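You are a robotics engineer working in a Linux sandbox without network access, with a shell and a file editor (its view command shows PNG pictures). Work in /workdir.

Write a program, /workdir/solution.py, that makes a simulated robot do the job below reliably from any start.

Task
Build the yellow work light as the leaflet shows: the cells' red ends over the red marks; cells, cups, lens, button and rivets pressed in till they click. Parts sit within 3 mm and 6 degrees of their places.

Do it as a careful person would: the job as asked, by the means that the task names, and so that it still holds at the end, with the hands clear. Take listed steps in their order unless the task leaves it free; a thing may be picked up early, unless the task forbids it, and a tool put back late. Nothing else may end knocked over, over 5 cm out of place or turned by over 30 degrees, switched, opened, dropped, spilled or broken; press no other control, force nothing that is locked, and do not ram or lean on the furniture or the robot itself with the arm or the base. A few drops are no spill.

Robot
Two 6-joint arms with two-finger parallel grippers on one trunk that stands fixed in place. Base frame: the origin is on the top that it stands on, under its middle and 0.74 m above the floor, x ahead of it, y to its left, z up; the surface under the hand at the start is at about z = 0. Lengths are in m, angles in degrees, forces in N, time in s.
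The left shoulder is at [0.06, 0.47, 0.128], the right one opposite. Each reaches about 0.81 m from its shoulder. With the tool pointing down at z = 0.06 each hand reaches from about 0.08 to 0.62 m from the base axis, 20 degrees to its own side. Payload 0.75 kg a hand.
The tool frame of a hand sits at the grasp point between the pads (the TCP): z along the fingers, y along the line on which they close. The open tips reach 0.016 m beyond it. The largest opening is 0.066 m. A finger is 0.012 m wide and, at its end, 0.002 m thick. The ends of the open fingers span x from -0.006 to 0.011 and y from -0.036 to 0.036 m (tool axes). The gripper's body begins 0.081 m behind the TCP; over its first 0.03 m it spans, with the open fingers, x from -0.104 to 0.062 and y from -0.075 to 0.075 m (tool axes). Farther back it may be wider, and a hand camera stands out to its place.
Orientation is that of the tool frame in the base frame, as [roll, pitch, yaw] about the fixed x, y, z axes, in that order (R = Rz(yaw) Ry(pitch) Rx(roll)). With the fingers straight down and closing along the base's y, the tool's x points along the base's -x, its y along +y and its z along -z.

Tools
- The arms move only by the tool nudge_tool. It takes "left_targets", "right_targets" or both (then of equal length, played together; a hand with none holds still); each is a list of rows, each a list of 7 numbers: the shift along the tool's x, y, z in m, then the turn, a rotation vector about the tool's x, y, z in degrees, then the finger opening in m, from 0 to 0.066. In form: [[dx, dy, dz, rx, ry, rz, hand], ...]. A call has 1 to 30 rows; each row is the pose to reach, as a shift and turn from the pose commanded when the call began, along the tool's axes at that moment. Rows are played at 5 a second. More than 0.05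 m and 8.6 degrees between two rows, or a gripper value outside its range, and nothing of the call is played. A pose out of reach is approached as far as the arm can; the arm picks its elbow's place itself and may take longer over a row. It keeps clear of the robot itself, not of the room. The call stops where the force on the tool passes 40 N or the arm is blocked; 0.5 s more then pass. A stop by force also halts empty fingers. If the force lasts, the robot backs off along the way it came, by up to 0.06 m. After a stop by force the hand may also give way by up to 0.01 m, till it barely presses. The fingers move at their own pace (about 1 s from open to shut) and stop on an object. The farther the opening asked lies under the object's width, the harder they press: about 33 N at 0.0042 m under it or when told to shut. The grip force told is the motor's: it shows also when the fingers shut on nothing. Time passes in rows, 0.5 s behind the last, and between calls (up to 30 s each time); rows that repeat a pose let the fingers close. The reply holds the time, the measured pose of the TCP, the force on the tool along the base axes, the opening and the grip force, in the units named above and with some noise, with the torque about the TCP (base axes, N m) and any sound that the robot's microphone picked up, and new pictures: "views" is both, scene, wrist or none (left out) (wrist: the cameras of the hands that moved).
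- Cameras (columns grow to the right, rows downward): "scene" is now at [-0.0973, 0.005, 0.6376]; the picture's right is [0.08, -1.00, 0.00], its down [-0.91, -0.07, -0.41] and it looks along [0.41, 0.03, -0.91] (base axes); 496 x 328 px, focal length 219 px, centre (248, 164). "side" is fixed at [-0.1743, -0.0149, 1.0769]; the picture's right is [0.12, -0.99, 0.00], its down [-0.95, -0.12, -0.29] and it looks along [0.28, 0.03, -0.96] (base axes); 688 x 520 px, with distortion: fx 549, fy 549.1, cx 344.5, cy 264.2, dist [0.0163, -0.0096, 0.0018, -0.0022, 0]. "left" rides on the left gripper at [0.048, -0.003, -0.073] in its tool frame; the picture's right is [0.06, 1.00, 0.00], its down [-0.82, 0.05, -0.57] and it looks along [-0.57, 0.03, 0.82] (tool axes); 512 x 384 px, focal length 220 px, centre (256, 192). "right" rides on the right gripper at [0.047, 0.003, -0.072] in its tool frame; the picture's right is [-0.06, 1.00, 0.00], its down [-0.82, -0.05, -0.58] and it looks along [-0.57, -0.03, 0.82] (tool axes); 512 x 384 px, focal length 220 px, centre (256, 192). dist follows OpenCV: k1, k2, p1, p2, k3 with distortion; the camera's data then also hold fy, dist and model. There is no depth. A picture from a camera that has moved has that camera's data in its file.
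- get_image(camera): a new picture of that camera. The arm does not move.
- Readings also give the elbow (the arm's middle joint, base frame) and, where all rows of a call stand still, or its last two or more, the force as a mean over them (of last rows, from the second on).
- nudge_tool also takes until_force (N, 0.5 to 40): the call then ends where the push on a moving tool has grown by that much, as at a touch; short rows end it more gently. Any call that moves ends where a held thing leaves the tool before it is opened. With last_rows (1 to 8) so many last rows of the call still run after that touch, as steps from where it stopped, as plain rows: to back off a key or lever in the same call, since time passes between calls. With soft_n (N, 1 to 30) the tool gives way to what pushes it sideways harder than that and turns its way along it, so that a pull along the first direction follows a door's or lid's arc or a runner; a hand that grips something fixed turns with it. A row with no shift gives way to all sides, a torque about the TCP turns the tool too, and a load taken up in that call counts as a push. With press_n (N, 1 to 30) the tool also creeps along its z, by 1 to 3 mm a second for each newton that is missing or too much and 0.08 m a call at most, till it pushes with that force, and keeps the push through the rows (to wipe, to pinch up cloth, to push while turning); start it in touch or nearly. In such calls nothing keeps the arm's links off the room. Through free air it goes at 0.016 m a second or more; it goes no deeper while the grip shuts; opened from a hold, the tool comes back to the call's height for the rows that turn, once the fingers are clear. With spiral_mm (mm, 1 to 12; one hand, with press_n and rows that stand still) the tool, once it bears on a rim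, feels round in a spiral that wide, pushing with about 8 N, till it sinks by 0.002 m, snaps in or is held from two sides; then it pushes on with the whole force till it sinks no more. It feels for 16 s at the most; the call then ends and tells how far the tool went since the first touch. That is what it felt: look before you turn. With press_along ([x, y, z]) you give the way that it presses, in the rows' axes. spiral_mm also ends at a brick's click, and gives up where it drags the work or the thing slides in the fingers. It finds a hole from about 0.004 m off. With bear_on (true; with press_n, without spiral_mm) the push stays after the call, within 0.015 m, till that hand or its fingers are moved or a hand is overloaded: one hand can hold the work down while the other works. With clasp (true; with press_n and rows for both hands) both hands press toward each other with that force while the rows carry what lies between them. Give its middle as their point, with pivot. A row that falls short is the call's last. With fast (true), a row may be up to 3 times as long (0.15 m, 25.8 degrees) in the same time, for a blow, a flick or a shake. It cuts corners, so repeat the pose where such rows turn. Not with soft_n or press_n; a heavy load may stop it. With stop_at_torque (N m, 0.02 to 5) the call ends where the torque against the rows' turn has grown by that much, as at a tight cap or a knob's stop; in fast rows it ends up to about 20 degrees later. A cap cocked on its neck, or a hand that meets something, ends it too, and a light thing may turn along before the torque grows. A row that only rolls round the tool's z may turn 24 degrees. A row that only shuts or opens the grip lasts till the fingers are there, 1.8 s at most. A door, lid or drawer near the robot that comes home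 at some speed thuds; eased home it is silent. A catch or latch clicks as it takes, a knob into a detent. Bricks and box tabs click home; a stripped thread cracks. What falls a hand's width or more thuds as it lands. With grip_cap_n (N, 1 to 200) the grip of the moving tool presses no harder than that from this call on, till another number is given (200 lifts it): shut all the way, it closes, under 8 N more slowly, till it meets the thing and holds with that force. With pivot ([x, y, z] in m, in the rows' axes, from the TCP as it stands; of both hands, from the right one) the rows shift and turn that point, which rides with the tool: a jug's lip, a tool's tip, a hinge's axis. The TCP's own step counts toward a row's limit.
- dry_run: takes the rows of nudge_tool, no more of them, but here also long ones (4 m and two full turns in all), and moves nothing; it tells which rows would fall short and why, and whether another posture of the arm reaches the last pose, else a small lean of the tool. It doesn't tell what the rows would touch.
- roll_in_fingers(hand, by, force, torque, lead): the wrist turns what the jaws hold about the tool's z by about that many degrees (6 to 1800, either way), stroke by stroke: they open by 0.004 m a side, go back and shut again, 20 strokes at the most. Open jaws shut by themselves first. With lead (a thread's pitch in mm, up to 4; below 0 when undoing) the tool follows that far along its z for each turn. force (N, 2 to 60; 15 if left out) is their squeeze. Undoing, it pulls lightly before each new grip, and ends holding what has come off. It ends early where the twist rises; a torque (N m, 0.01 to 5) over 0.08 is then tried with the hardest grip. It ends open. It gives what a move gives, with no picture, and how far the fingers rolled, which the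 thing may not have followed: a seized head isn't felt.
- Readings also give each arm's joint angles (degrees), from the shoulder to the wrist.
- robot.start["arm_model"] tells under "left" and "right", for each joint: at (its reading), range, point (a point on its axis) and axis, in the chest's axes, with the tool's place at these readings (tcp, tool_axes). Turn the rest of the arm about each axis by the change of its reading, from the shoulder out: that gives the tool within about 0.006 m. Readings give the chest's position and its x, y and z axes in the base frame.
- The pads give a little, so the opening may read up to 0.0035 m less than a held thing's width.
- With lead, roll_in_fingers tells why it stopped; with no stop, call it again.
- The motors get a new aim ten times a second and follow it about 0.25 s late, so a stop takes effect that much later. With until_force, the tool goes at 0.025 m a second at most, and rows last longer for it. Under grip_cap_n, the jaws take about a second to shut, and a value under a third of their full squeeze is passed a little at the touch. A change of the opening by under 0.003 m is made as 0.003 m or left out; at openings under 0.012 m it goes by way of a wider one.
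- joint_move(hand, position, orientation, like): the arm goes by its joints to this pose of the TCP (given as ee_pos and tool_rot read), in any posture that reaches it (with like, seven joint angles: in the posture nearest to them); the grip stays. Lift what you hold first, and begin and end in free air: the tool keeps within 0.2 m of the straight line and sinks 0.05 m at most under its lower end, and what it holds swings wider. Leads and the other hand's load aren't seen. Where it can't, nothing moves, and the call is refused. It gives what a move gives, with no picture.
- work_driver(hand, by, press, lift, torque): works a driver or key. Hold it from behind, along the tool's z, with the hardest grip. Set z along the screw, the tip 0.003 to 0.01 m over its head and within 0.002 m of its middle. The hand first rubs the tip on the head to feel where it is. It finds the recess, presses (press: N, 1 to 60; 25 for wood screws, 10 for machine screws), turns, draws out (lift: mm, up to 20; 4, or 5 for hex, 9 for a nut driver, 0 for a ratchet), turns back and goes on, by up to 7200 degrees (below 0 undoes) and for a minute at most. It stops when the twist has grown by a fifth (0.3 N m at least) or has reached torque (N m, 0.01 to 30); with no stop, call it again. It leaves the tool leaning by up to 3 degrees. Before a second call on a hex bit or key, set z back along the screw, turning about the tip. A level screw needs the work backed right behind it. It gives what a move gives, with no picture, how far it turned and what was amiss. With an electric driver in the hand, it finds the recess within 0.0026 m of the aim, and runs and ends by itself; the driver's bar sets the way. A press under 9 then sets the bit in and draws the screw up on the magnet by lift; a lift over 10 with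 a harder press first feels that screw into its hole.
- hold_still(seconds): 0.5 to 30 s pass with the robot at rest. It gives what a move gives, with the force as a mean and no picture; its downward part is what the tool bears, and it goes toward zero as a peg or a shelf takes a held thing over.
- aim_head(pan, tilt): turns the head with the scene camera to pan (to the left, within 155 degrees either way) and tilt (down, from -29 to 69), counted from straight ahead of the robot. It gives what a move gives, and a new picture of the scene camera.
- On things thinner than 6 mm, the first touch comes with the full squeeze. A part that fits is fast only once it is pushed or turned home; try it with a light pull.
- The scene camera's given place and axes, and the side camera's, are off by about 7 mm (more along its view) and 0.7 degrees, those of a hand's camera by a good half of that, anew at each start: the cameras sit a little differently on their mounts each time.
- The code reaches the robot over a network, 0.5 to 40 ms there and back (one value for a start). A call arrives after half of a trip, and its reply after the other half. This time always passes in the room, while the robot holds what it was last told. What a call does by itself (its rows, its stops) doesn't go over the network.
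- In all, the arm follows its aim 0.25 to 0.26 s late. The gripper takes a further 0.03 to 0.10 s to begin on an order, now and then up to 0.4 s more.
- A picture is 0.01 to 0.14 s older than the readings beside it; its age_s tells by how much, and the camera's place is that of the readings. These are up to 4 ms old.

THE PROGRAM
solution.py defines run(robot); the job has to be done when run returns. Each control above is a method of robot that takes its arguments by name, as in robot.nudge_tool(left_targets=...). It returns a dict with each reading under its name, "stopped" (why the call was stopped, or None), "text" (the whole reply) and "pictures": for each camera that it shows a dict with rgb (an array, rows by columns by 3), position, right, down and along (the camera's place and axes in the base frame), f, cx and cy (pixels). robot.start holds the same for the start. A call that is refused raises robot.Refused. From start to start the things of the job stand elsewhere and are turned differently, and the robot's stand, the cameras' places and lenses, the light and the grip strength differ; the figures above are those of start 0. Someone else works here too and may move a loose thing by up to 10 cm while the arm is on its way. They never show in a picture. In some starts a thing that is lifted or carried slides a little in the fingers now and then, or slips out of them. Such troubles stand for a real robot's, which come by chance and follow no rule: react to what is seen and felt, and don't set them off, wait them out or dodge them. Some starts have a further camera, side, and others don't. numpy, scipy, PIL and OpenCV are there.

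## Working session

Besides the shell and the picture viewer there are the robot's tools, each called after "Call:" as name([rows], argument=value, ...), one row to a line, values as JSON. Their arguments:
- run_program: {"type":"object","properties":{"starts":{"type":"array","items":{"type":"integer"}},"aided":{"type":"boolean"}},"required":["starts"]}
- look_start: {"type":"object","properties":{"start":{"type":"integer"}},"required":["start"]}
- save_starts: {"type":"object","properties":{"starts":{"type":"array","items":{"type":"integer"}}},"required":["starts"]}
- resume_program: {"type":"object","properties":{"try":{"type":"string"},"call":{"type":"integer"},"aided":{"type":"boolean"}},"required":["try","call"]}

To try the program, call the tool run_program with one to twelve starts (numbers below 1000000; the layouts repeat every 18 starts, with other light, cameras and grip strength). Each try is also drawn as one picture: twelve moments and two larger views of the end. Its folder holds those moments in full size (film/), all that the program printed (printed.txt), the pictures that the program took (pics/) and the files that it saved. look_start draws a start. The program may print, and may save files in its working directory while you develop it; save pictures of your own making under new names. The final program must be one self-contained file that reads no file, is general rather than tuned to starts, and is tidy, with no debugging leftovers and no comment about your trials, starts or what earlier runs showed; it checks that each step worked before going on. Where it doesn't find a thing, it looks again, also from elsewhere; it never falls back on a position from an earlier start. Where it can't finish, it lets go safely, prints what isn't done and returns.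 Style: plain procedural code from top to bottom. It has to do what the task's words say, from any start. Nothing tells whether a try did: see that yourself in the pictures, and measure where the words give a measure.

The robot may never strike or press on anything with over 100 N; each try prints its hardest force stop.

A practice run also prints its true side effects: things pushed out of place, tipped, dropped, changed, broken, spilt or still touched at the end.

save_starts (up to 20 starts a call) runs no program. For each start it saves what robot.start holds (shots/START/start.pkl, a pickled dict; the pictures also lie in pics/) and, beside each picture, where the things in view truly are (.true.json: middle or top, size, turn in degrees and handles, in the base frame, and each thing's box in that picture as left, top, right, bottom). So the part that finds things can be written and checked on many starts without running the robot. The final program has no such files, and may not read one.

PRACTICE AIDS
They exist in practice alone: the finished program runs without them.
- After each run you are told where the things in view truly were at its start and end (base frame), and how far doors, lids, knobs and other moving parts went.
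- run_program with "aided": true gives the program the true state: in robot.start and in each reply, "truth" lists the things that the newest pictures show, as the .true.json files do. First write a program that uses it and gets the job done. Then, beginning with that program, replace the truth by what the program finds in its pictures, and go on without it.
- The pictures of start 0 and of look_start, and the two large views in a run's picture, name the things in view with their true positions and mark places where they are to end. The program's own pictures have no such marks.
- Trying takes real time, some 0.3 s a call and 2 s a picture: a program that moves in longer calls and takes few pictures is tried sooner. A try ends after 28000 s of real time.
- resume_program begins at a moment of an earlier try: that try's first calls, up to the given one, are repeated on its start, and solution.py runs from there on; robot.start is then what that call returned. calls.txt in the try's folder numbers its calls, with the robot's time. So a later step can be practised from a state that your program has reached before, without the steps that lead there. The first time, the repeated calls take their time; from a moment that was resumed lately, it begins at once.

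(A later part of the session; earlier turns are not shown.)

```bash
cd /workdir; cat src/40_arms.py src/45_room.py src/47_moves.py
```

```text
# ---------------------------------------------------------------------------------------------
# The arms
# ---------------------------------------------------------------------------------------------

SHOULDERS = {"left": np.array([60, 470, 128.1]), "right": np.array([60, -470, 128.1])}
UPPER_ARM, ELBOW_OFFSET, FOREARM, WRIST_TO_TCP = 300.0, 59.55, 300.0, 199.8
LOWEST = np.array([-170, -98, 30, -170, 12, -172])
HIGHEST = np.array([170, 67, 174, 170, 123, 172])

# Friction holds a joint while its aim stays within SLACK of a point SAG beyond the joint's angle;
# the shoulder's share grows with the reach. A joint rests at the edge of that band after a RUN_UP.
# Under load it yields by GIVE degrees for each N m.
SLACK = np.array([0.14, 0.94, 0.37, 0.14, 0.15, 0.16])
SAG = np.array([0.0, -1.11, -0.44, 0.0, 0.0, 0.0])
RUN_UP = np.array([0.3, 0.7, 0.3, -0.6, -0.3, 0.5])
DOWNWARD = np.array([0, 1, 1, 0, -1, 0])
GIVE = 1 / np.array([3.0, 5.8, 6.0, 1.4, 1.4, 0.7])


def forward(hand, q):
    """The tool's pose for the angles of waist, shoulder, elbow, forearm, wrist and hand."""
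    return (shift(*SHOULDERS[hand]) @ turn(z=q[0]) @ turn(y=q[1]) @ shift(ELBOW_OFFSET, 0, UPPER_ARM) @ turn(y=q[2])
            @ shift(z=FOREARM) @ turn(z=q[3]) @ turn(y=q[4]) @ turn(z=q[5]) @ shift(z=WRIST_TO_TCP))


def inverse(hand, pose):
    wrist = pose[:3, 3] - WRIST_TO_TCP * pose[:3, 2] - SHOULDERS[hand]
    upper, bend = np.hypot(UPPER_ARM, ELBOW_OFFSET), np.arctan2(ELBOW_OFFSET, UPPER_ARM)
    knee = np.arccos(np.clip((wrist @ wrist - upper ** 2 - FOREARM ** 2) / (2 * upper * FOREARM), -1, 1))
    shoulder = (np.arctan2(np.hypot(*wrist[:2]), wrist[2]) - bend
                - np.arctan2(FOREARM * np.sin(knee), upper + FOREARM * np.cos(knee)))
    arm = np.array([heading(wrist), shoulder / RAD, (knee + bend) / RAD])
    rest = (turn(z=arm[0]) @ turn(y=arm[1] + arm[2])).T @ pose
    return np.r_[arm, heading(rest[:2, 2]), np.arccos(np.clip(rest[2, 2], -1, 1)) / RAD, heading(rest[2, :2] * (-1, 1))]


def joints_for(arm, pose):
    """The motors' angles that truly bring the tool to a pose."""
    return inverse(arm["hand"], pose) - arm["offsets"]


def lead(q, sides):
    """How far beyond these angles the aims must lie for joints that move to these sides to get there."""
    reach = UPPER_ARM * np.sin(q[1] * RAD) + ELBOW_OFFSET * np.cos(q[1] * RAD) + FOREARM * np.sin((q[1] + q[2]) * RAD)
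    return (SAG + SLACK * sides) * (1, reach / 500, 1, 1, 1, 1)


def yielding(arm, q):
    """How far beyond these angles the aims must lie for each newton with which the fingertips are to press down."""
    poses = np.array([forward(arm["hand"], q + arm["offsets"] + step) @ TIP for step in np.eye(7, 6, -1) * 0.01])
    return GIVE * (poses[0, 2, 3] - poses[1:, 2, 3]) / (10 * RAD)


def in_range(q, margin=0.0):
    return bool(np.all(q > LOWEST + margin) and np.all(q < HIGHEST - margin))


def suits(arm, pose, margin):
    """Whether an arm reaches a pose with some degrees to spare, without stretching past the mast."""
    wrist = apply(pose, (0, 0, -WRIST_TO_TCP))
    return in_range(joints_for(arm, pose), margin) and (wrist[0] > 60 or wrist[1] * np.sign(SHOULDERS[arm["hand"]][1]) > 40)


def tool(arm):
    return forward(arm["hand"], arm["joints"] + arm["offsets"])


def read_pose(reply, hand):
    pose = shift(*np.array(reply[hand + "_ee_pos"]) * 1000)
    pose[:3, :3] = Rotation.from_euler("xyz", reply[hand + "_tool_rot"], degrees=True).as_matrix()
    return pose


def given_pose(picture):
    pose = shift(*np.array(picture["position"]) * 1000)
    pose[:3, :3] = Rotation.from_matrix(np.array([picture["right"], picture["down"], picture["along"]]).T).as_matrix()
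    return pose


def call(job, control, **details):
    """Works one of the robot's controls and takes in its readings."""
    try:
        reply = getattr(job["robot"], control)(**details)
    except job["robot"].Refused as refusal:
        raise Trouble(refusal)
    take_readings(job, reply)
    return reply


def take_readings(job, reply):
    job["clicks"] += any(sound in str(reply.get("heard")) for sound in ("snap", "click"))
    for hand, arm in job["arms"].items():
        arm["joints"] = inverse(hand, read_pose(reply, hand))
        arm["posture"] = reply[hand + "_joint angles"]
        arm["elbow"] = np.array(reply[hand + "_elbow"]) * 1000
        arm["opening"] = reply[hand + "_opening"] * 1000
        arm["force"] = np.array(reply.get(hand + "_mean force", reply[hand + "_force"]))


def rows_for(arm, aims):
    start = forward(arm["hand"], arm["aim"])
    steps = [step_between(start, forward(arm["hand"], aim)) for aim in aims]
    return {arm["hand"] + "_targets": [[*(step[:3] / 1000).tolist(), *step[3:].tolist(), arm["grip"] / 1000] for step in steps]}


def row_lengths(hand, way):
    """The steps along a way of joint angles, as shares of the longest row."""
    poses = [forward(hand, q) for q in way]
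    steps = np.array([step_between(a, b) for a, b in zip(poses, poses[1:])])
    return np.maximum(np.linalg.norm(steps[:, :3], axis=1) / 44, np.linalg.norm(steps[:, 3:], axis=1) / 7.6)


def play(job, arm, aims, **options):
    """Sends the arm through aims for its joints, one to a row, till the last or till it is stopped."""
    way = [arm["aim"], *aims]
    aims = np.vstack([np.linspace(a, b, int(length / 1.08) + 2)[1:] for a, b, length in zip(way, aims, row_lengths(arm["hand"], way))])
    for part in np.array_split(aims, -(-len(aims) // 22)):
        reply = call(job, "nudge_tool", **rows_for(arm, part), **options)
        arm["aim"] = part[-1]
        if "out of reach" in reply["text"]:
            reply = dict(reply, stopped="the arm cannot get there")
        if reply["stopped"]:
            arm.update(aim=arm["joints"], adrift=True)
            break
    return reply


def reset_aim(job, arm):
    """Gives the motors a known aim, since all rows count from it."""
    pose = forward(arm["hand"], arm["joints"])
    arm.update(aim=arm["joints"], adrift=False)
    call(job, "joint_move", hand=arm["hand"], position=(pose[:3, 3] / 1000).tolist(), like=list(arm["posture"]),
         orientation=Rotation.from_matrix(pose[:3, :3]).as_euler("xyz", degrees=True).tolist())


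def glide(hand, way, easing=0.4, pace=1.0):
    """Spaces rows along a way of joint angles, so that the arm starts and ends gently."""
    way = np.vstack([np.linspace(a, b, int(abs(b - a).max() / 4) + 2)[:-1] for a, b in zip(way, way[1:])] + [way[-1]])
    lengths = np.r_[0, np.cumsum(row_lengths(hand, way))]
    marks = [0.0]
    while len(marks) == 1 or marks[-1] < lengths[-1]:
        marks.append(marks[-1] + min(pace, 0.4 + marks[-1], easing * (lengths[-1] - marks[-1] + easing / 8)))
    return list(np.array([np.interp(marks[1:], lengths, joint) for joint in way.T]).T)


# ---------------------------------------------------------------------------------------------
# Keeping clear of things
# ---------------------------------------------------------------------------------------------

FINGER = np.array([(x, y, 16.2 - depth) for depth in (0, 3, 6, 10, 14, 19, 25, 32, 40, 50, 62, 76)
                   for x in np.linspace(-1.5 - 0.36 * depth, 8.5 + 0.21 * depth, 3 + depth // 20)
                   for y in np.linspace(0.1 * depth, 1.6 + 0.42 * depth, 2 + depth // 30)])
BODY = np.array([(x, y, -81) for x in np.linspace(-104, 62, 11) for y in np.linspace(-75, 75, 10)]
                + [(x, y, -111) for x in (-104, -20, 62) for y in (-75, -25, 25, 75)]
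                + [(x, y, z) for x, z in ((48, -72), (65, -60), (78, -79), (65, -100)) for y in (-24, -8, 8, 24)]
                + [(x, y, z) for x in (-45, 45) for y in (-45, 45) for z in (-160, -230)])

# The robot's mast and arm bases; the next work place on the right, the leaflet and the wall behind it.
MAST = shape([cone(0, 0, 0, 20, 55, 55, "black")] + [cone(-0.3 * z, 0, z, z + 30, 36, 36, "black") for z in range(0, 400, 30)], 50)
BASES = [shape([cone(x, y, 0, 25, 108, 108, "black"), cone(x, y, 25, 170, 60, 60, "black")], 50) for x, y, _ in SHOULDERS.values()]
ROBOT = [(MAST, np.eye(4), 14)] + [(base, np.eye(4), 0) for base in BASES]
NEXT_PLACE = shape([box(-200, 430, -400, 0, 0, 35, "mat"), box(430, 900, -400, 0, 0, 300, "white")], 500)
LEAFLET, LEAFLET_LEAN = shape([box(0, 100, -212, 212, 0, 300, "white")], 500), turn(y=28)
WALL = shape([box(185, 300, -900, 900, 0, 900, "white")], 500)
ROUGH = 15


def hand_points(opening):
    return np.vstack([BODY] + [finger_points(FINGER, side, opening) for side in SIDES])


@cache
def skin(kind):
    """Points all over the space that a part takes up."""
    solid = SHAPES[kind]
    low, high = np.minimum(solid["low"], 0), solid["high"]
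    points = np.stack(np.meshgrid(*(np.linspace(a, b, int((b - a) / 12) + 3) for a, b in zip(low, high))), -1).reshape(-1, 3)
    points = points[np.any((points == low) | (points == high), axis=1)]
    if not len(solid["boxes"]):
        points[:, :2] /= np.maximum(np.linalg.norm(points[:, :2], axis=1, keepdims=True) / high[0], 1)
    return points


def corners(solid, margin=0):
    low, high = solid["low"] - margin, solid["high"] + margin
    return np.array([(x, y, z) for x in (low[0], high[0]) for y in (low[1], high[1]) for z in (low[2], high[2])])


def right_edge(job):
    return min(job["leaflet"][1, 3] - 660, -565)


def obstacles(job, *left_out):
    """What is in the way: each shape, the pose that leads into its axes, and how far off it may be."""
    found = list(ROBOT)
    if job["leaflet"] is not None:
        found += [(LEAFLET, inv(job["leaflet"] @ LEAFLET_LEAN), 8), (WALL, inv(job["leaflet"]), 8),
                  (NEXT_PLACE, shift(y=-right_edge(job)), 0)]
    return found + [(shape_of(thing), inv(thing["pose"]), 0 if thing["sure"] else ROUGH) for thing in job["things"]
                    if not any(thing is other for other in left_out)]


def form_of(thing):
    """Off the table the lens shows its rounded rim too, and an upright rivet's flank lies in the shade."""
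    if thing["kind"] == "lens" and thing["pose"][2, 3] > 12:
        return "raised lens"
    if thing["kind"] == "rivet" and thing["pose"][2, 2] > 0.7:
        return "upright rivet"
    return thing["kind"]


def shape_of(thing):
    return thing.get("shape") or SHAPES[form_of(thing)]


def distances(solid, points):
    """How far points lie outside a shape; below zero inside it."""
    x, y, z0, z1, r0, r1 = solid["cones"].T
    beside = np.hypot(points[:, :1] - x, points[:, 1:2] - y) - np.maximum(r0, r1)
    above = np.maximum(z0 - points[:, 2:], points[:, 2:] - z1)
    gaps = np.concatenate([np.dstack([beside, above, np.full_like(above, -99)]),
                           np.maximum(solid["boxes"][:, :3] - points[:, None], points[:, None] - solid["boxes"][:, 3:])], axis=1)
    return (np.linalg.norm(np.maximum(gaps, 0), axis=2) + np.minimum(gaps.max(axis=2), 0)).min(axis=1)


def clearance(things, points, enough):
    """The least gap between the points and the obstacles, up to `enough`."""
    least = enough
    for solid, into, doubt in things:
        local, reach = apply(into, points), max(least, 0) + doubt
        near = np.all((local > solid["low"] - reach) & (local < solid["high"] + reach), axis=1)
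        if near.any():
            least = min(least, distances(solid, local[near]).min() - doubt)
    return least


def ground_gaps(obstacle, points):
    """How far points lie from the ground that an obstacle takes up."""
    solid, into, _ = obstacle
    local = apply(into, points)
    if len(solid["cones"]) and not len(solid["boxes"]):
        return distances(solid, local.reshape(-1, 3)).reshape(points.shape[:-1])
    return np.linalg.norm(np.maximum(np.maximum(solid["low"] - local, local - solid["high"]), 0), axis=-1)


# ---------------------------------------------------------------------------------------------
# Moving the hands
# ---------------------------------------------------------------------------------------------

def raised(pose, height):
    return shift(z=height) @ pose


def home(arm):
    return shift(290, 1.06 * SHOULDERS[arm["hand"]][1], 260) @ turn(y=180)


def moving_points(arm):
    points = hand_points(max(arm["opening"], arm["grip"]))
    return np.vstack([points, apply(arm["hold"], skin(arm["held"]["kind"]))]) if arm["held"] else points


def free_move(job, arm, aims):
    """Plays rows through free air."""
    check_hold(arm)
    reply = play(job, arm, aims)
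    if reply["stopped"]:
        raise Trouble(reply["stopped"])
    check_hold(arm)
    arm["adrift"] |= bool(np.any(abs(arm["aim"] - arm["joints"] - lead(arm["joints"], 0)) > SLACK + 0.9))


def within_reach(arm, pose):
    """Draws a pose toward the shoulder as far as it takes to keep the elbow bent."""
    inward = unit((SHOULDERS[arm["hand"]] - apply(pose, (0, 0, -WRIST_TO_TCP))) * (1, 1, 0))
    for _ in range(30):
        if joints_for(arm, pose)[2] > LOWEST[2] + 1:
            break
        pose = shift(*3 * inward) @ pose
    return pose


def route(arm, start, goal, points, level, bow):
    """Poses across the table, swung about the shoulder and bowed aside, with the lowest point above `level`."""
    ends = [within_reach(arm, raised(pose, max(0, level - apply(pose, points)[:, 2].min()))) for pose in (start, goal)]
    first, last = (joints_for(arm, pose) for pose in ends)
    lows = [apply(pose, points)[:, 2].min() for pose in ends]
    count = int(max((np.linalg.norm(goal[:3, 3] - start[:3, 3]) + np.linalg.norm(bow)) / 18, abs(last - first).max() / 10)) + 3
    poses = []
    for part in np.linspace(0, 1, count):
        pose = forward(arm["hand"], first + (last - first) * part + arm["offsets"])
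        lift = np.interp(part, (0, 1), lows) - apply(pose, points)[:, 2].min()
        poses.append(within_reach(arm, shift(*np.multiply(bow, np.sin(np.pi * part)), lift) @ pose))
    return poses


def find_route(job, arm, start, goal, margin):
    """The lowest clear way to above the goal, as joint angles, or None."""
    points, around, spare = moving_points(arm), [], -2 if in_range(arm["joints"], -2) else -10
    for solid, into, doubt in obstacles(job, arm["held"]):
        ends = min(clearance([(solid, into, doubt)], apply(raised(pose, 100), points), margin + 2) for pose in (start, goal))
        around.append((solid, into, doubt - (margin + 2 - ends)))
    bows = [(0, 0)] + [(size * np.cos(a), size * np.sin(a)) for size in (50, 110) for a in np.arange(4) * np.pi / 2]
    for bow in bows:
        for level in (16, 30, 45, 60, 75, 100, 150) if bow == (0, 0) else (75, 130):
            poses = route(arm, start, raised(goal, 10), points, max(level, margin), bow)
            way = [joints_for(arm, pose) for pose in poses]
            if all(in_range(q, spare) for q in way) and abs(np.diff(way, axis=0)).max() < 40 and clearance(
                    around, np.vstack([apply(pose, points) for pose in poses[1:-1]]), margin) >= margin:
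                return way
    return None


def find_way(job, arm, goal, margin):
    """A clear way from where the arm is to above the goal, if need be by way of its home, or None."""
    way = find_route(job, arm, tool(arm), goal, margin)
    if way is None:
        legs = [find_route(job, arm, *ends, margin) for ends in ((tool(arm), home(arm)), (home(arm), goal))]
        return None if None in legs else legs[0] + legs[1]
    return way


def travel(job, arm, goal, margin=14, easing=0.4):
    """Goes up, across, and straight down to the goal."""
    if arm["adrift"]:
        rise(job, arm, 15)
        reset_aim(job, arm)
    way = find_way(job, arm, goal, margin)
    if way is None:
        raise Trouble("no clear way")
    across = [q + lead(q, -DOWNWARD) for q in way]
    top = forward(arm["hand"], way[-1] + arm["offsets"])[2, 3] - goal[2, 3]
    down = [q + lead(q, DOWNWARD) for q in plumb_line(arm, goal, top)[::-1]]
    arm.update(bias=np.zeros(6), sides=DOWNWARD)
    free_move(job, arm, glide(arm["hand"], [arm["aim"], across[0]], 0.8) + glide(arm["hand"], across, 0.7)
              + glide(arm["hand"], across[-1:] + down, easing))


def plumb_line(arm, pose, height):
    """The joint angles along the way from a pose straight up."""
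    return [joints_for(arm, within_reach(arm, raised(pose, z))) for z in np.linspace(0, height, int(height / 10) + 2)]


def aim_at(arm, q):
    """The aims that bring the joints to these angles, going on as they last came down."""
    return q + lead(q, arm["sides"]) + arm["bias"]


def run_up(job, arm, goal):
    """Backs every joint off and brings it slowly onto a pose in free air, learning how far short it stays."""
    end, above = plumb_line(arm, goal, 7)
    arm["sides"] = np.sign(end - above + RUN_UP / 5)
    run, aim = end - above + arm["sides"] * abs(RUN_UP), aim_at(arm, end)
    back = end - run + lead(end, -arm["sides"]) + arm["bias"]
    free_move(job, arm, [back] * 2 + [aim - run * part for part in (1, 0.72, 0.46, 0.25, 0.1, 0.02, 0)])
    arm["bias"] = np.clip(arm["bias"] + 0.7 * (end - arm["joints"]), -1.5, 1.5)


def align(job, arm, goal, point, tolerance):
    """Comes onto a pose again and again, till a point of the tool is right over its place."""
    for attempt in range(6):
        miss = apply(tool(arm), point) - apply(goal, point)
        twist = np.linalg.norm(step_between(goal, tool(arm))[3:])
        if max(np.linalg.norm(miss[:2]), abs(miss[2]) / 4, twist * 1.4) < tolerance + 0.08 * attempt ** 2:
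            return
        run_up(job, arm, goal)
    raise Trouble("the arm does not come onto its pose")


def height_over(arm, goal):
    return tool(arm)[2, 3] - goal[2, 3]


def sink(job, arm, goal):
    """Goes straight down to the goal in short steps, for as long as the tool follows."""
    lag, clicks = 0.0, job["clicks"]
    while height_over(arm, goal) > 0.8:
        before = height_over(arm, goal)
        level = max(before - 6, 0) - lag
        start, end = arm["aim"], aim_at(arm, joints_for(arm, within_reach(arm, raised(goal, level))))
        reply = play(job, arm, [start + (end - start) * part for part in (0.4, 0.72, 0.92, 1)])
        lag = np.clip(0.7 * (height_over(arm, goal) - level), -1, 1.5)
        if reply["stopped"] or job["clicks"] > clicks or before - height_over(arm, goal) < 0.8:
            break


def ease_off(job, arm):
    """Takes the push off what the tool bears on."""
    play(job, arm, [(arm["aim"] + aim_at(arm, arm["joints"])) / 2, arm["joints"] + lead(arm["joints"], 0)])


def rise(job, arm, height):
    """Goes straight up from where the tool is, each joint first taking up its slack."""
    line = plumb_line(arm, tool(arm), max(height, 5))
    line = [q + lead(q, np.clip((line[1] - line[0]) / 0.2, -1, 1)) for q in line]
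    free_move(job, arm, line[:1] + glide(arm["hand"], line, 0.8, 0.5))


def set_grip(job, arm, opening):
    arm["grip"] = float(np.clip(opening, 0, 66))
    play(job, arm, [arm["aim"]] * 2)


def holding(arm):
    return abs(arm["opening"] + 1.5 - arm["width"]) < 4.5


def check_hold(arm):
    if arm["held"] and not holding(arm):
        raise Trouble("the %s is not in the fingers" % arm["held"]["kind"])


def park(job, arm):
    if np.linalg.norm(tool(arm)[:3, 3] - home(arm)[:3, 3]) > 40:
        travel(job, arm, home(arm), easing=0.8)


def clear_hands(job):
    for arm in job["arms"].values():
        park(job, arm)
    return True
```

```bash
cd /workdir; cat src/10_geom.py src/25_parts.py src/27_job.py src/90_run.py; cat runs/044_start9207/printed.txt | head -60; ls runs/044_start9207
```

```text
from functools import cache
from itertools import chain, islice, product

import cv2
import numpy as np
from scipy.optimize import least_squares
from scipy.spatial.transform import Rotation

# Lengths are in mm and angles in degrees, except where they meet the robot's own calls.
# A pose is a 4 x 4 matrix; a step is a shift and a rotation vector in a pose's own axes.

RAD = np.pi / 180


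def shift(x=0.0, y=0.0, z=0.0):
    pose = np.eye(4)
    pose[:3, 3] = x, y, z
    return pose


def turn(x=0.0, y=0.0, z=0.0):
    pose = np.eye(4)
    pose[:3, :3] = cv2.Rodrigues(np.array([x, y, z], float) * RAD)[0]
    return pose


def inv(pose):
    back = np.eye(4)
    back[:3, :3] = pose[:3, :3].T
    back[:3, 3] = -pose[:3, :3].T @ pose[:3, 3]
    return back


def apply(pose, points):
    return np.asarray(points, float) @ pose[:3, :3].T + pose[:3, 3]


def stepped(pose, step):
    return pose @ shift(*step[:3]) @ turn(*step[3:])


def step_between(a, b):
    between = inv(a) @ b
    return np.r_[between[:3, 3], Rotation.from_matrix(between[:3, :3]).as_rotvec(degrees=True)]


def flat(x, y, yaw, z=0.0):
    return shift(x, y, z) @ turn(z=yaw)


def heading(vector):
    return np.arctan2(vector[1], vector[0]) / RAD


def unit(vectors):
    return vectors / np.maximum(np.linalg.norm(vectors, axis=-1, keepdims=True), 1e-9)


def ramp(values, low, high):
    return np.clip((values - low) / (high - low), 0, 1)




SIDES = (-1, 1)
CORNERS = [(96 * i, 19 * j) for i in SIDES for j in SIDES]
LAMPS = (-51, -17, 17, 51)
PLUS_SIGNS = np.array([(x, 18 * side, 3.2) for x in (-41.6, 31.2) for side in SIDES])


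def back_solids():
    solids = [box(-105, 105, -28, 28, 0, 3.2, "yellow")]
    for side in SIDES:
        solids += [box(-105, 105, 25 * side, 28 * side, 0, 13.7, "yellow"),
                   box(102 * side, 105 * side, -28, 28, 0, 13.7, "yellow"),
                   box(64, 84, 11.5 * side, 18.5 * side, 3, 20.5, "yellow"),
                   cone(74, 15 * side, 20.5, 26.5, 2, 2, "yellow", False)]
        solids += [cone(x, 17 * side, 3, 24.5, 4, 4, "yellow") for x in (-83, 49)]
        solids += [box(x - 2, x + 2, 9.3 * side, 12 * side, 3, 14, "yellow", False) for x in (-83, -35, -10, 38)]
    for x, y, _ in PLUS_SIGNS:
        solids += [box(x - a, x + a, y - b, y + b, 3, 3.24, "white", False) for a, b in ((4, 1), (1, 4))]
    for x, y in CORNERS:
        solids += [cone(x, y, 3, 42.3, 5.1, 5.1, "yellow"), cone(x, y, 42.3, 44.3, 5.1, 4.4, "yellow"), spot(x, y, 44.3, 3.1, "bore")]
    solids += [cone(x, 17, 24.5, 31.4, 2.5, 2.5, "yellow") for x in (-83, 49)]
    solids += [box(x, x + 21, -24.5, 24.5, 3.2, 3.22, "red") for x in (-47, 26)]
    solids += [box(x, x + 2.2, -7, 7, 3, 18, "red", False) for x in (-26, 47)]
    solids += [box(x, x + 3, -7, 7, 3, 18, "yellow", False) for x in (-95, -22)]
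    return solids


def strip_solids():
    solids = [box(-72, 72, -24, 24, 8, 8.8, "white"), box(-56, 56, 19, 23, 8.8, 8.82, "blue")]
    solids += [spot(66 * side, 17, 8.8, 2.9, "black") for side in SIDES]
    for x in LAMPS:
        solids += [cone(x, 0, 8.8, 12.3, 5, 4, "white", False), spot(x, 0, 12.35, 2.5, "amber")]
    return solids


def stand_solids():
    solids = [box(-90, 90, -40, 40, 0, 6, "grey")]
    for side in SIDES:
        for x in (30, 70):
            solids += [cone(x, 21.3 * side, 6, 21, 7.3, 7.3, "grey"), spot(x, 21.3 * side, 21, 2.8, "hole")]
        solids += [box(x - 1.5, x + 1.5, 22.5 * side, 25.5 * side, 6, 11, "grey", False) for x in (-80.5, -58, -30.5, -8)]
    return solids


SOLIDS = {
    "stand": stand_solids(),
    "back": back_solids(),
    "cell": [spot(0, 0, -32.32, 7.3, "mat"), cone(0, 0, -32.3, -31.7, 8.4, 9, "green"), cone(0, 0, -31.7, 20.3, 9, 9, "green"),
             cone(0, 0, 20.3, 31.7, 8.9, 8.9, "red"), cone(0, 0, 31.7, 32.3, 8.9, 8.3, "red")],
    "switch": [box(-14, 14, -20, 20, 0, 2, "board"), box(-8, 8, -8, 8, 2, 18, "black"), cone(0, 0, 18, 23.2, 3, 3, "white")]
    + [box(8 * side, 12.4 * side, -5, 5, 2, 4, "chrome", False) for side in SIDES],
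    "strip": strip_solids(),
    "cup": [cone(0, 0, 0, 7, 7, 15, "mat", False), cone(0, 0, 7, 15.9, 15, 15, "mat", False), spot(0, 0, 16, 15, "chrome")],
    "front": [box(-105, 105, -28, 28, 0, 34, "black"), box(-86, 52, -16, 16, 34, 34.02, "hole"), spot(74, 0, 34, 8.5, "hole")]
    + [spot(x, y, 34, 2.8, "hole") for x, y in CORNERS],
    "lens": [box(-70.1, 70.1, -17.2, 17.2, 3, 10.6, "lens")],
    "raised lens": [box(-70.8, 70.8, -17.7, 17.7, 3, 11, "lens")],
    "button": [cone(0, 0, 0, 11, 7.2, 7.2, "orange"), cone(0, 0, 11, 16, 8, 8, "orange"), cone(0, 0, 16, 17, 8, 7, "orange")],
    "rivet": [cone(0, 0, 0, 1.5, 0.8, 2.5, "white"), cone(0, 0, 1.5, 14, 2.5, 2.5, "white"),
              cone(0, 0, 14, 22.1, 6, 6, "white"), cone(0, 0, 22.1, 23, 6, 5.1, "white")],
    "upright rivet": [cone(0, 0, 14, 22, 6.1, 6.1, "black", False), cone(0, 0, 22, 23, 6.1, 5.7, "white")],
}
SMALL = ("switch", "cup", "button", "rivet", "upright rivet")
SHAPES = {form: shape(solids, 1.2 if form in SMALL else 2.5) for form, solids in SOLIDS.items()}


# How each part is gripped as it lies: its width, the height at which the pads bear, the height of
# the fingertips, the places along it, and the step between the ways round.
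GRIPS = {kind: dict(zip(("width", "contact", "low", "alongs", "spin"), grip)) for kind, grip in {
    "back": (56, 10, 4, (0, -20, 20, -40, 40), 180),
    "cell": (18, 9, 3, (0, -6, 6, -12, 12), 180),
    "switch": (16, 14, 9, (0,), 90),
    "strip": (48, 8, 2, (0, -18, 18, -36, 36), 180),
    "cup": (30, 13, 7.5, (0,), 15),
    "front": (56, 27, 19, (0, -20, 20, -40, 40), 180),
    "lens": (36, 8.5, 5.8, (-38, -26, -12, 0, 20), 180),
    "button": (16, 14, 10.5, (0,), 15),
    "rivet": (12.2, 6.1, 1.8, (0,), 180),
}.items()}

# How each part goes in. The heights over its seat: where it first meets its guides, where it is
# surely between them, where it may be let go, and down to which the fingers take it. Then the
# step between equal ways round, and whether it clicks.
FITS = {kind: dict(zip(("entry", "guided", "snug", "release", "spin", "clicks"), fit)) for kind, fit in {
    "cell": (14.3, 9, 1.5, 0, 360, True),
    "switch": (3.7, 1.8, 1.8, 0, 180, False),
    "strip": (6.5, 2, 2, 0, 360, False),
    "cup": (3.5, 2, 2, 0, 15, True),
    "front": (30.6, 2.5, 2.5, 0, 360, False),
    "lens": (3, 2, 2, 0, 180, True),
    "button": (8, 5, 5, 0, 15, True),
    "rivet": (14, 8, 8, 4, 15, True),
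}.items()}

# The leaflet's steps, with each part's seat in the axes of the light's back.
STEPS = ([("cell", shift(x, 0, 13) @ turn(y=90)) for x in (-59, 14)]
         + [("switch", shift(74, 0, 21.8)), ("strip", shift(-17, 0, 18.7))]
         + [("cup", shift(x - 17, 0, 27.5)) for x in LAMPS]
         + [("front", shift(0, 0, 13.7)), ("lens", shift(-17, 0, 44.7)), ("button", shift(74, 0, 40))]
         + [("rivet", shift(x, y, 33.7)) for x, y in CORNERS])


class Trouble(Exception):
    """A step did not go as it should."""


def lying(kind):
    """A part's pose as it lies on the table, from level axes under the place where it is gripped."""
    return {"cell": shift(z=9) @ turn(y=90), "rivet": shift(18.5, 0, 6.1) @ turn(y=-90)}.get(kind, np.eye(4))


def footing(thing):
    return thing["pose"] @ inv(lying(thing["kind"]))


# ---------------------------------------------------------------------------------------------
# The whole job
# ---------------------------------------------------------------------------------------------

def new_job(robot):
    """All that the program knows of the arms, the things on the table and its own progress."""
    arms = {hand: {"hand": hand, "offsets": np.zeros(6), "mount": nominal_mount(hand), "known": False,
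                   "grip": 66.0, "adrift": True, "held": None, "tried": []} for hand in SHOULDERS}
    job = {"robot": robot, "arms": arms, "things": [], "refuted": [], "bias": np.zeros(3), "leaflet": None,
           "light lost": False, "clicks": 0, "daring": 0,
           "left": {kind: max(1, sum(kind == step[0] for step in STEPS)) for kind in FOOTPRINTS}}
    take_readings(job, robot.start)
    for arm in arms.values():
        arm["aim"] = arm["joints"]
    return job


def persist(job, tries, step, *details):
    """Has so many goes at a step, and tells whether one of them did it."""
    for _ in range(tries):
        try:
            recover(job)
            if step(job, *details):
                return True
        except (Trouble, np.linalg.LinAlgError) as trouble:
            print("Trying again:", trouble)
    return False


def find_room(job):
    """Finds the leaflet, which also tells where the wall and the next work place are."""
    clear_hands(job)
    for pan, tilt in GLANCES:
        job["leaflet"] = find_leaflet(scene_view(job, pan, tilt))
        if job["leaflet"] is not None:
            return True
    return False


def find_back(job):
    """Finds the light's back, and learns the nearer arm from it."""
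    back = job["back"] = next_part(job, "back")
    if not calibrate(job, nearer_arm(job, back)):
        forget(job, back)
    return back["sure"]


def correct_head(job):
    """Learns from the back, whose place is known now, how far off the head's camera is."""
    bias = (job["back"]["pose"] - glimpse(job, "back", job["back"]["pose"]))[:3, 3]
    if np.linalg.norm(bias) < 50:
        shift_rough(job, bias)
    return True


def ready_arms(job):
    job["light lost"] = not all(arm["known"] or calibrate(job, arm) for arm in job["arms"].values())
    return not job["light lost"]


def build(job, steps):
    """Works through the leaflet's steps, and gives those that are left."""
    while steps and persist(job, 20, fit_part, *steps[0]):
        steps = steps[1:]
    return steps


def run(robot):
    job = new_job(robot)
    preparations = ((2, find_room), (4, find_back), (2, correct_head), (16, prepare_site), (4, ready_arms))
    ready = all(persist(job, tries, step) for tries, step in preparations)
    left = build(job, STEPS) if ready else STEPS
    job["light lost"] = False
    persist(job, 3, clear_hands)
    print("Not done: " + ", ".join(kind for kind, _ in left) if left else "The work light is built.")
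Trying again: the arm does not come onto its pose
Trying again: no clear way
Trying again: no clear way
Trying again: no clear way
Trying again: no clear way
Trying again: no clear way
Trying again: no clear way
Trying again: no clear way
Trying again: no clear way
Trying again: no clear way
Trying again: no clear way
Trying again: no clear way
Trying again: no clear way
Trying again: no clear way
Trying again: no clear way
Trying again: no clear way
Trying again: no clear way
Trying again: no clear way
Not done: switch, strip, cup, cup, cup, cup, front, lens, button, rivet, rivet, rivet, rivet
calls.txt
film
film.png
pics
printed.txt
solution.py
```

```bash
cd /workdir; cat src/50_survey.py; cat src/35_fingers.py
```

```text
# ---------------------------------------------------------------------------------------------
# Searching the whole table
# ---------------------------------------------------------------------------------------------

GLANCES = ((0, 66), (20, 60), (-20, 60), (45, 62), (-45, 62), (0, 52))
CELL, MAP_HEIGHT = 2.0, 8.0
MAP = np.stack(np.meshgrid(np.arange(-90, 690, CELL), np.arange(-640, 660, CELL), [MAP_HEIGHT], indexing="ij"), -1)[:, :, 0]

# What to look for, from large to small: length, width, the height at which it shows, and the
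# least match that counts.
FOOTPRINTS = {
    "back": (210, 60, 10, 0.4), "front": (214, 70, 17, 0.35), "stand": (180, 80, 6, 0.4), "strip": (144, 48, 8, 0.4),
    "lens": (142, 37, 8, 0.3), "cell": (65, 18, 9, 0.3), "button": (17, 17, 9, 0.2), "switch": (36, 36, 6, 0.15),
    "cup": (31, 31, 11, 0.2), "rivet": (13, 13, 6, 0.12),
}


def hide(view, points):
    """Leaves out of a picture what lies within the outline of these points."""
    local = apply(inv(view["pose"]), points)
    if local[:, 2].min() > 20:
        cv2.fillConvexPoly(view["open"], cv2.convexHull(np.int32(np.clip(project(view, local), -5000, 5000))), 0)


def table_maps(view):
    """The table as seen from straight above: where it is in sight, and how much each spot looks like each thing."""
    local = apply(inv(view["pose"]), MAP)
    pixels = project(view, local)
    sight = np.float32((local[..., 2] > 50) & (local[..., 2] < 5.5 * view["f"]) & (sample(view["open"], pixels) > 0.99))
    features = sample(view["features"], pixels)
    covered = sight * ramp(features[..., 1], 0.05, 0.12)
    for spread in (0.09, 0.05):
        mat = sight * np.exp(-((features / np.float32([4 * spread, spread, spread])) ** 2).sum(axis=2))
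        features -= cv2.blur(features * mat[..., None], (51, 51)) / (cv2.blur(mat, (51, 51))[..., None] + 0.01)
    bright, warm, green = features.transpose(2, 0, 1)
    coloured = np.maximum(ramp(warm, 0.35, 0.6), ramp(abs(green), 0.08, 0.18))
    other = np.maximum(np.maximum(ramp(warm, 0.025, 0.09), ramp(abs(bright - 0.05), 0.15, 0.4)), coloured)
    plain = other * (1 - coloured)
    square = np.ones((11, 11))
    speck = ramp(cv2.morphologyEx(bright, cv2.MORPH_TOPHAT, square), 0.03, 0.3)
    seen = np.zeros_like(sight)
    bare = cv2.findNonZero(cv2.morphologyEx(np.uint8(sight * (other < 0.5)), cv2.MORPH_OPEN, square))
    if bare is not None:
        cv2.fillConvexPoly(seen, cv2.convexHull(bare), 1)
    seen = cv2.erode(seen, np.ones((5, 5))) * sight
    maps = {
        "leaflet": covered, "mat": sight - covered,
        "back": ramp(warm, 0.4, 0.7),
        "front": ramp(-bright, 0.35, 0.6),
        "stand": plain * ramp(-bright, -0.2, -0.05) * ramp(bright, -0.7, -0.5),
        "strip": plain * ramp(bright + warm, -0.1, 0.7),
        "lens": plain * ramp(bright, -0.1, 0.02),
        "cell": np.maximum(ramp(green, 0.08, 0.2) * ramp(bright, -0.7, -0.5), ramp(warm, 0.4, 0.7) * ramp(-green, 0.05, 0.15)),
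        "button": ramp(warm, 0.35, 1.0),
        "switch": np.maximum(ramp(green, 0.05, 0.15), ramp(-bright, 0.3, 0.6)),
        "cup": plain * ramp(cv2.morphologyEx(bright, cv2.MORPH_GRADIENT, square), 0.1, 0.5),
        "rivet": (1 - coloured) * ramp(warm, 0.0, 0.08) * speck * ramp(bright, -0.05, 0.15),
    }
    return seen, {kind: np.float32(image) for kind, image in maps.items()}


def patch(along, across, length, width):
    """Which spots lie on a footprint: a round one if it is as long as wide."""
    if length == width:
        return np.float32(np.hypot(along, across) <= length / 2)
    return np.float32((abs(along) <= length / 2) & (abs(across) <= width / 2))


def best_match(images, kernels):
    """The best place on the map for one kernel to each image; the kernels are keyed by their heading."""
    best = (-np.inf, None, None)
    for yaw, pair in kernels.items():
        scores = sum(cv2.filter2D(image, -1, kernel, borderType=cv2.BORDER_CONSTANT) for image, kernel in zip(images, pair))
        if scores.max() > best[0]:
            best = (scores.max(), MAP.reshape(-1, 3)[scores.argmax()], yaw)
    return best


def kernel_axes(size, yaw):
    x, y = np.meshgrid(*[np.arange(-(size // 4), size // 4 + 1) * CELL] * 2, indexing="ij")
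    return x * np.cos(yaw * RAD) + y * np.sin(yaw * RAD), y * np.cos(yaw * RAD) - x * np.sin(yaw * RAD)


def on_level(view, point, height):
    """The point of that height which the camera sees in line with this one."""
    eye = view["pose"][:3, 3]
    return eye + (point - eye) * (height - eye[2]) / (point[2] - eye[2])


def find_leaflet(view):
    """The middle of the leaflet's foot, with x pointing away from the robot."""
    _, maps = table_maps(view)
    kernels = {}
    for yaw in np.arange(-15, 15.1, 1.5):
        along, across = kernel_axes(500, yaw)
        foot, behind = patch(along - 6, across, 12, 420), patch(along - 70, across, 116, 400)
        before, beside = patch(along + 6, across, 12, 420), patch(along - 6, abs(across) - 226, 12, 26)
        kernels[yaw] = (foot / foot.sum(), 0.7 * before / before.sum() + 0.3 * beside / beside.sum() - behind / behind.sum())
    score, point, yaw = best_match((maps["leaflet"], maps["mat"]), kernels)
    return flat(*on_level(view, point, 0)[:2], yaw) if score > 1.35 else None


def find_things(seen, maps, view, wanted, refuted=(), stands=()):
    """The kinds and rough places of up to so many things of each kind, except where they proved not to be."""
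    free, stand, found = seen.copy(), np.zeros_like(seen), []
    for known in stands:
        stand = patch(*apply(inv(known["pose"]), MAP).transpose(2, 0, 1)[:2], 192, 92)
    for kind, point in refuted:
        maps[kind] *= np.linalg.norm(MAP[..., :2] - point, axis=2) > 22
    for kind, (length, width, height, least) in FOOTPRINTS.items():
        kernels = {}
        for yaw in range(0, 180, 6) if length > width else (0,):
            along, across = kernel_axes(length + 40, yaw)
            inside = patch(along, across, length, width)
            ring = patch(along, across, length + 20, width + 20) - patch(along, across, length + 4, width + 4)
            kernels[yaw] = (inside / inside.sum(), -0.7 * ring / ring.sum())
        for _ in range(wanted.get(kind, 0)):
            usable = free if kind in ("cell", "button", "switch", "rivet") else free * (1 - stand)
            score, point, yaw = best_match((maps[kind] * usable, np.maximum(maps[kind] * usable, 0.4 * (1 - seen))), kernels)
            if score < least:
                break
            found.append({"kind": kind, "pose": flat(*on_level(view, point, height)[:2], yaw) @ lying(kind), "sure": False})
            along, across, _ = apply(inv(flat(*point[:2], yaw)), MAP).transpose(2, 0, 1)
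            cover = patch(along, across, length + 12, width + 12)
            if kind in ("back", "front"):
                beyond = patch(along, across, length + 70, width + 12) * cv2.dilate(np.float32(maps[kind] > 0.5), np.ones((5, 5)))
                cover = np.maximum(cover, beyond)
            stand, free = (cover, free) if kind == "stand" else (stand, free * (1 - cover))
    return found


def cube(middle, *half):
    return middle + np.array([(i, j, k) for i in SIDES for j in SIDES for k in SIDES]) * half


def hide_room(job, view):
    """Leaves out of a picture the leaflet, the wall and the robot."""
    hide(view, apply(job["leaflet"], [(x, 214 * side, z) for x, z in ((-3, 0), (150, 270), (195, 0)) for side in SIDES]))
    for y in range(-750, 750, 150):
        hide(view, apply(job["leaflet"], cube((290, y + 75, 0), 105, 76, 0)))
    hide(view, np.vstack([cube((0, 0, 5), 55, 55, 5), cube((-150, 0, 400), 25, 25, 1)]))
    for hand, arm in job["arms"].items():
        shoulder, wrist, a = SHOULDERS[hand], apply(tool(arm), (0, 0, -WRIST_TO_TCP)), np.arange(0, 360, 30) * RAD
        foot = [np.c_[shoulder[0] + 108 * np.cos(a), shoulder[1] + 108 * np.sin(a), z + 0 * a] for z in (0, 20)]
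        hide(view, np.vstack(foot + [cube(shoulder, 35), cube(shoulder - (120, 0, 90), 45)]))
        hide(view, np.vstack([cube(shoulder, 30), cube(arm["elbow"], 30)]))
        hide(view, np.vstack([cube(wrist, 40), cube(arm["elbow"], 40)]))
        hide(view, apply(tool(arm), cube((-20, 0, -90), 85, 80, 110)))


def take_stock(job, view):
    """Takes from a picture anew all the things that have not been made sure of."""
    hide_room(job, view)
    for thing in job["things"]:
        if thing["sure"] and thing["kind"] != "stand":
            hide(view, apply(thing["pose"], corners(shape_of(thing), 8)))
    seen, maps = table_maps(view)
    seen *= MAP[..., 1] > right_edge(job)
    job["things"] = [thing for thing in job["things"] if thing["sure"]
                     or not seen.flat[np.linalg.norm(MAP - thing["pose"][:3, 3], axis=2).argmin()]]
    wanted = {kind: count - len(things_of(job, kind)) for kind, count in job["left"].items()}
    job["things"] += find_things(seen, maps, view, wanted, job["refuted"], things_of(job, "stand"))


def things_of(job, kind):
    return [thing for thing in job["things"] if thing["kind"] == kind]


def scene_view(job, pan, tilt):
    picture = call(job, "aim_head", pan=pan, tilt=tilt)["pictures"]["scene"]
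    return make_view(picture, shift(*job["bias"]) @ given_pose(picture))


def glimpse(job, kind, otherwise):
    """The rough pose at which the head's camera sees a thing of this kind, if it sees one."""
    clear_hands(job)
    view = scene_view(job, *GLANCES[0])
    hide_room(job, view)
    found = find_things(*table_maps(view), view, {kind: 1})
    return found[0]["pose"] if found else otherwise


def survey(job, kind):
    """Looks the table over with the head's camera, turning it till a thing of this kind is known."""
    clear_hands(job)
    for pan, tilt in GLANCES:
        take_stock(job, scene_view(job, pan, tilt))
        if things_of(job, kind):
            return


# ---------------------------------------------------------------------------------------------
# The fingers as a hand's camera sees them
# ---------------------------------------------------------------------------------------------

# Points of a finger in the tool's axes, with y counted outward from the finger's gripping face.
FINGER_EDGES = np.array([[(14.4, 13.7, -12.6), (8.8, 2.3, 14.5)], [(7.0, 0.0, 16.35), (0.0, 0.0, 16.2)],
                         [(-2.3, 0.2, 13.8), (-23.6, 6.1, -45.2)]])
FINGER_HULLS = (
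    [(8.5, 0, 16.3), (8.5, 1.6, 16.1), (-1.5, 0, 16.1), (20, 25, -40), (20, 5, -40), (-28, 7, -57), (-28, 40, -57)],
    [(x, y, z) for x, z in ((20, -38), (24, -42), (25.5, -47), (25, -54), (17, -60)) for y in (7, 34)],
    [(x, y, z) for x, z in ((17, -60), (-28, -57), (-45, -75), (0, -70)) for y in (8, 60)],
)
TIP = shift(3.5, 0, 16)


def finger_points(points, side, opening):
    return np.asarray(points, float) * (1, side, 1) + (0, side * opening / 2, 0)


def finger_lines(opening):
    edges = np.vstack([along_line(*finger_points(ends, side, opening)[::-side], 1.5)
                       for side in (-1, 1) for ends in FINGER_EDGES])
    count = len(edges)
    return {"edges": edges, "inner": np.full(count, SURFACES.index("black")), "outer": np.zeros(count, int),
            "weight": np.ones(count)}


def fit_mount(picture, nominal, opening):
    """Finds from the fingers' outline where the camera truly sits on its hand."""
    view, lines = make_view(picture, nominal), finger_lines(opening)
    prior = belief(np.eye(4), (6, 6, 6, 0.3, 0.3, 0.3))
    fits = [refine(view, lines, shift(x, y, z), prior, reaches=(14, 8, 5, 3, 2, 2))
            for x in (-7, 0, 7) for y in (-7, 0, 7) for z in (-7, 0, 7)]
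    return inv(max(fits, key=lambda fit: fit["score"])["pose"]) @ nominal


def hide_fingers(view, mount, opening):
    hidden = np.zeros(view["open"].shape, np.uint8)
    for side in (-1, 1):
        for hull in FINGER_HULLS:
            pixels = project(view, apply(inv(mount), finger_points(hull, side, opening)))
            cv2.fillConvexPoly(hidden, cv2.convexHull(np.round(np.clip(pixels, -5000, 5000)).astype(np.int32)), 1)
    view["open"] = np.float32(1 - cv2.dilate(hidden, np.ones((5, 5), np.uint8)))
```

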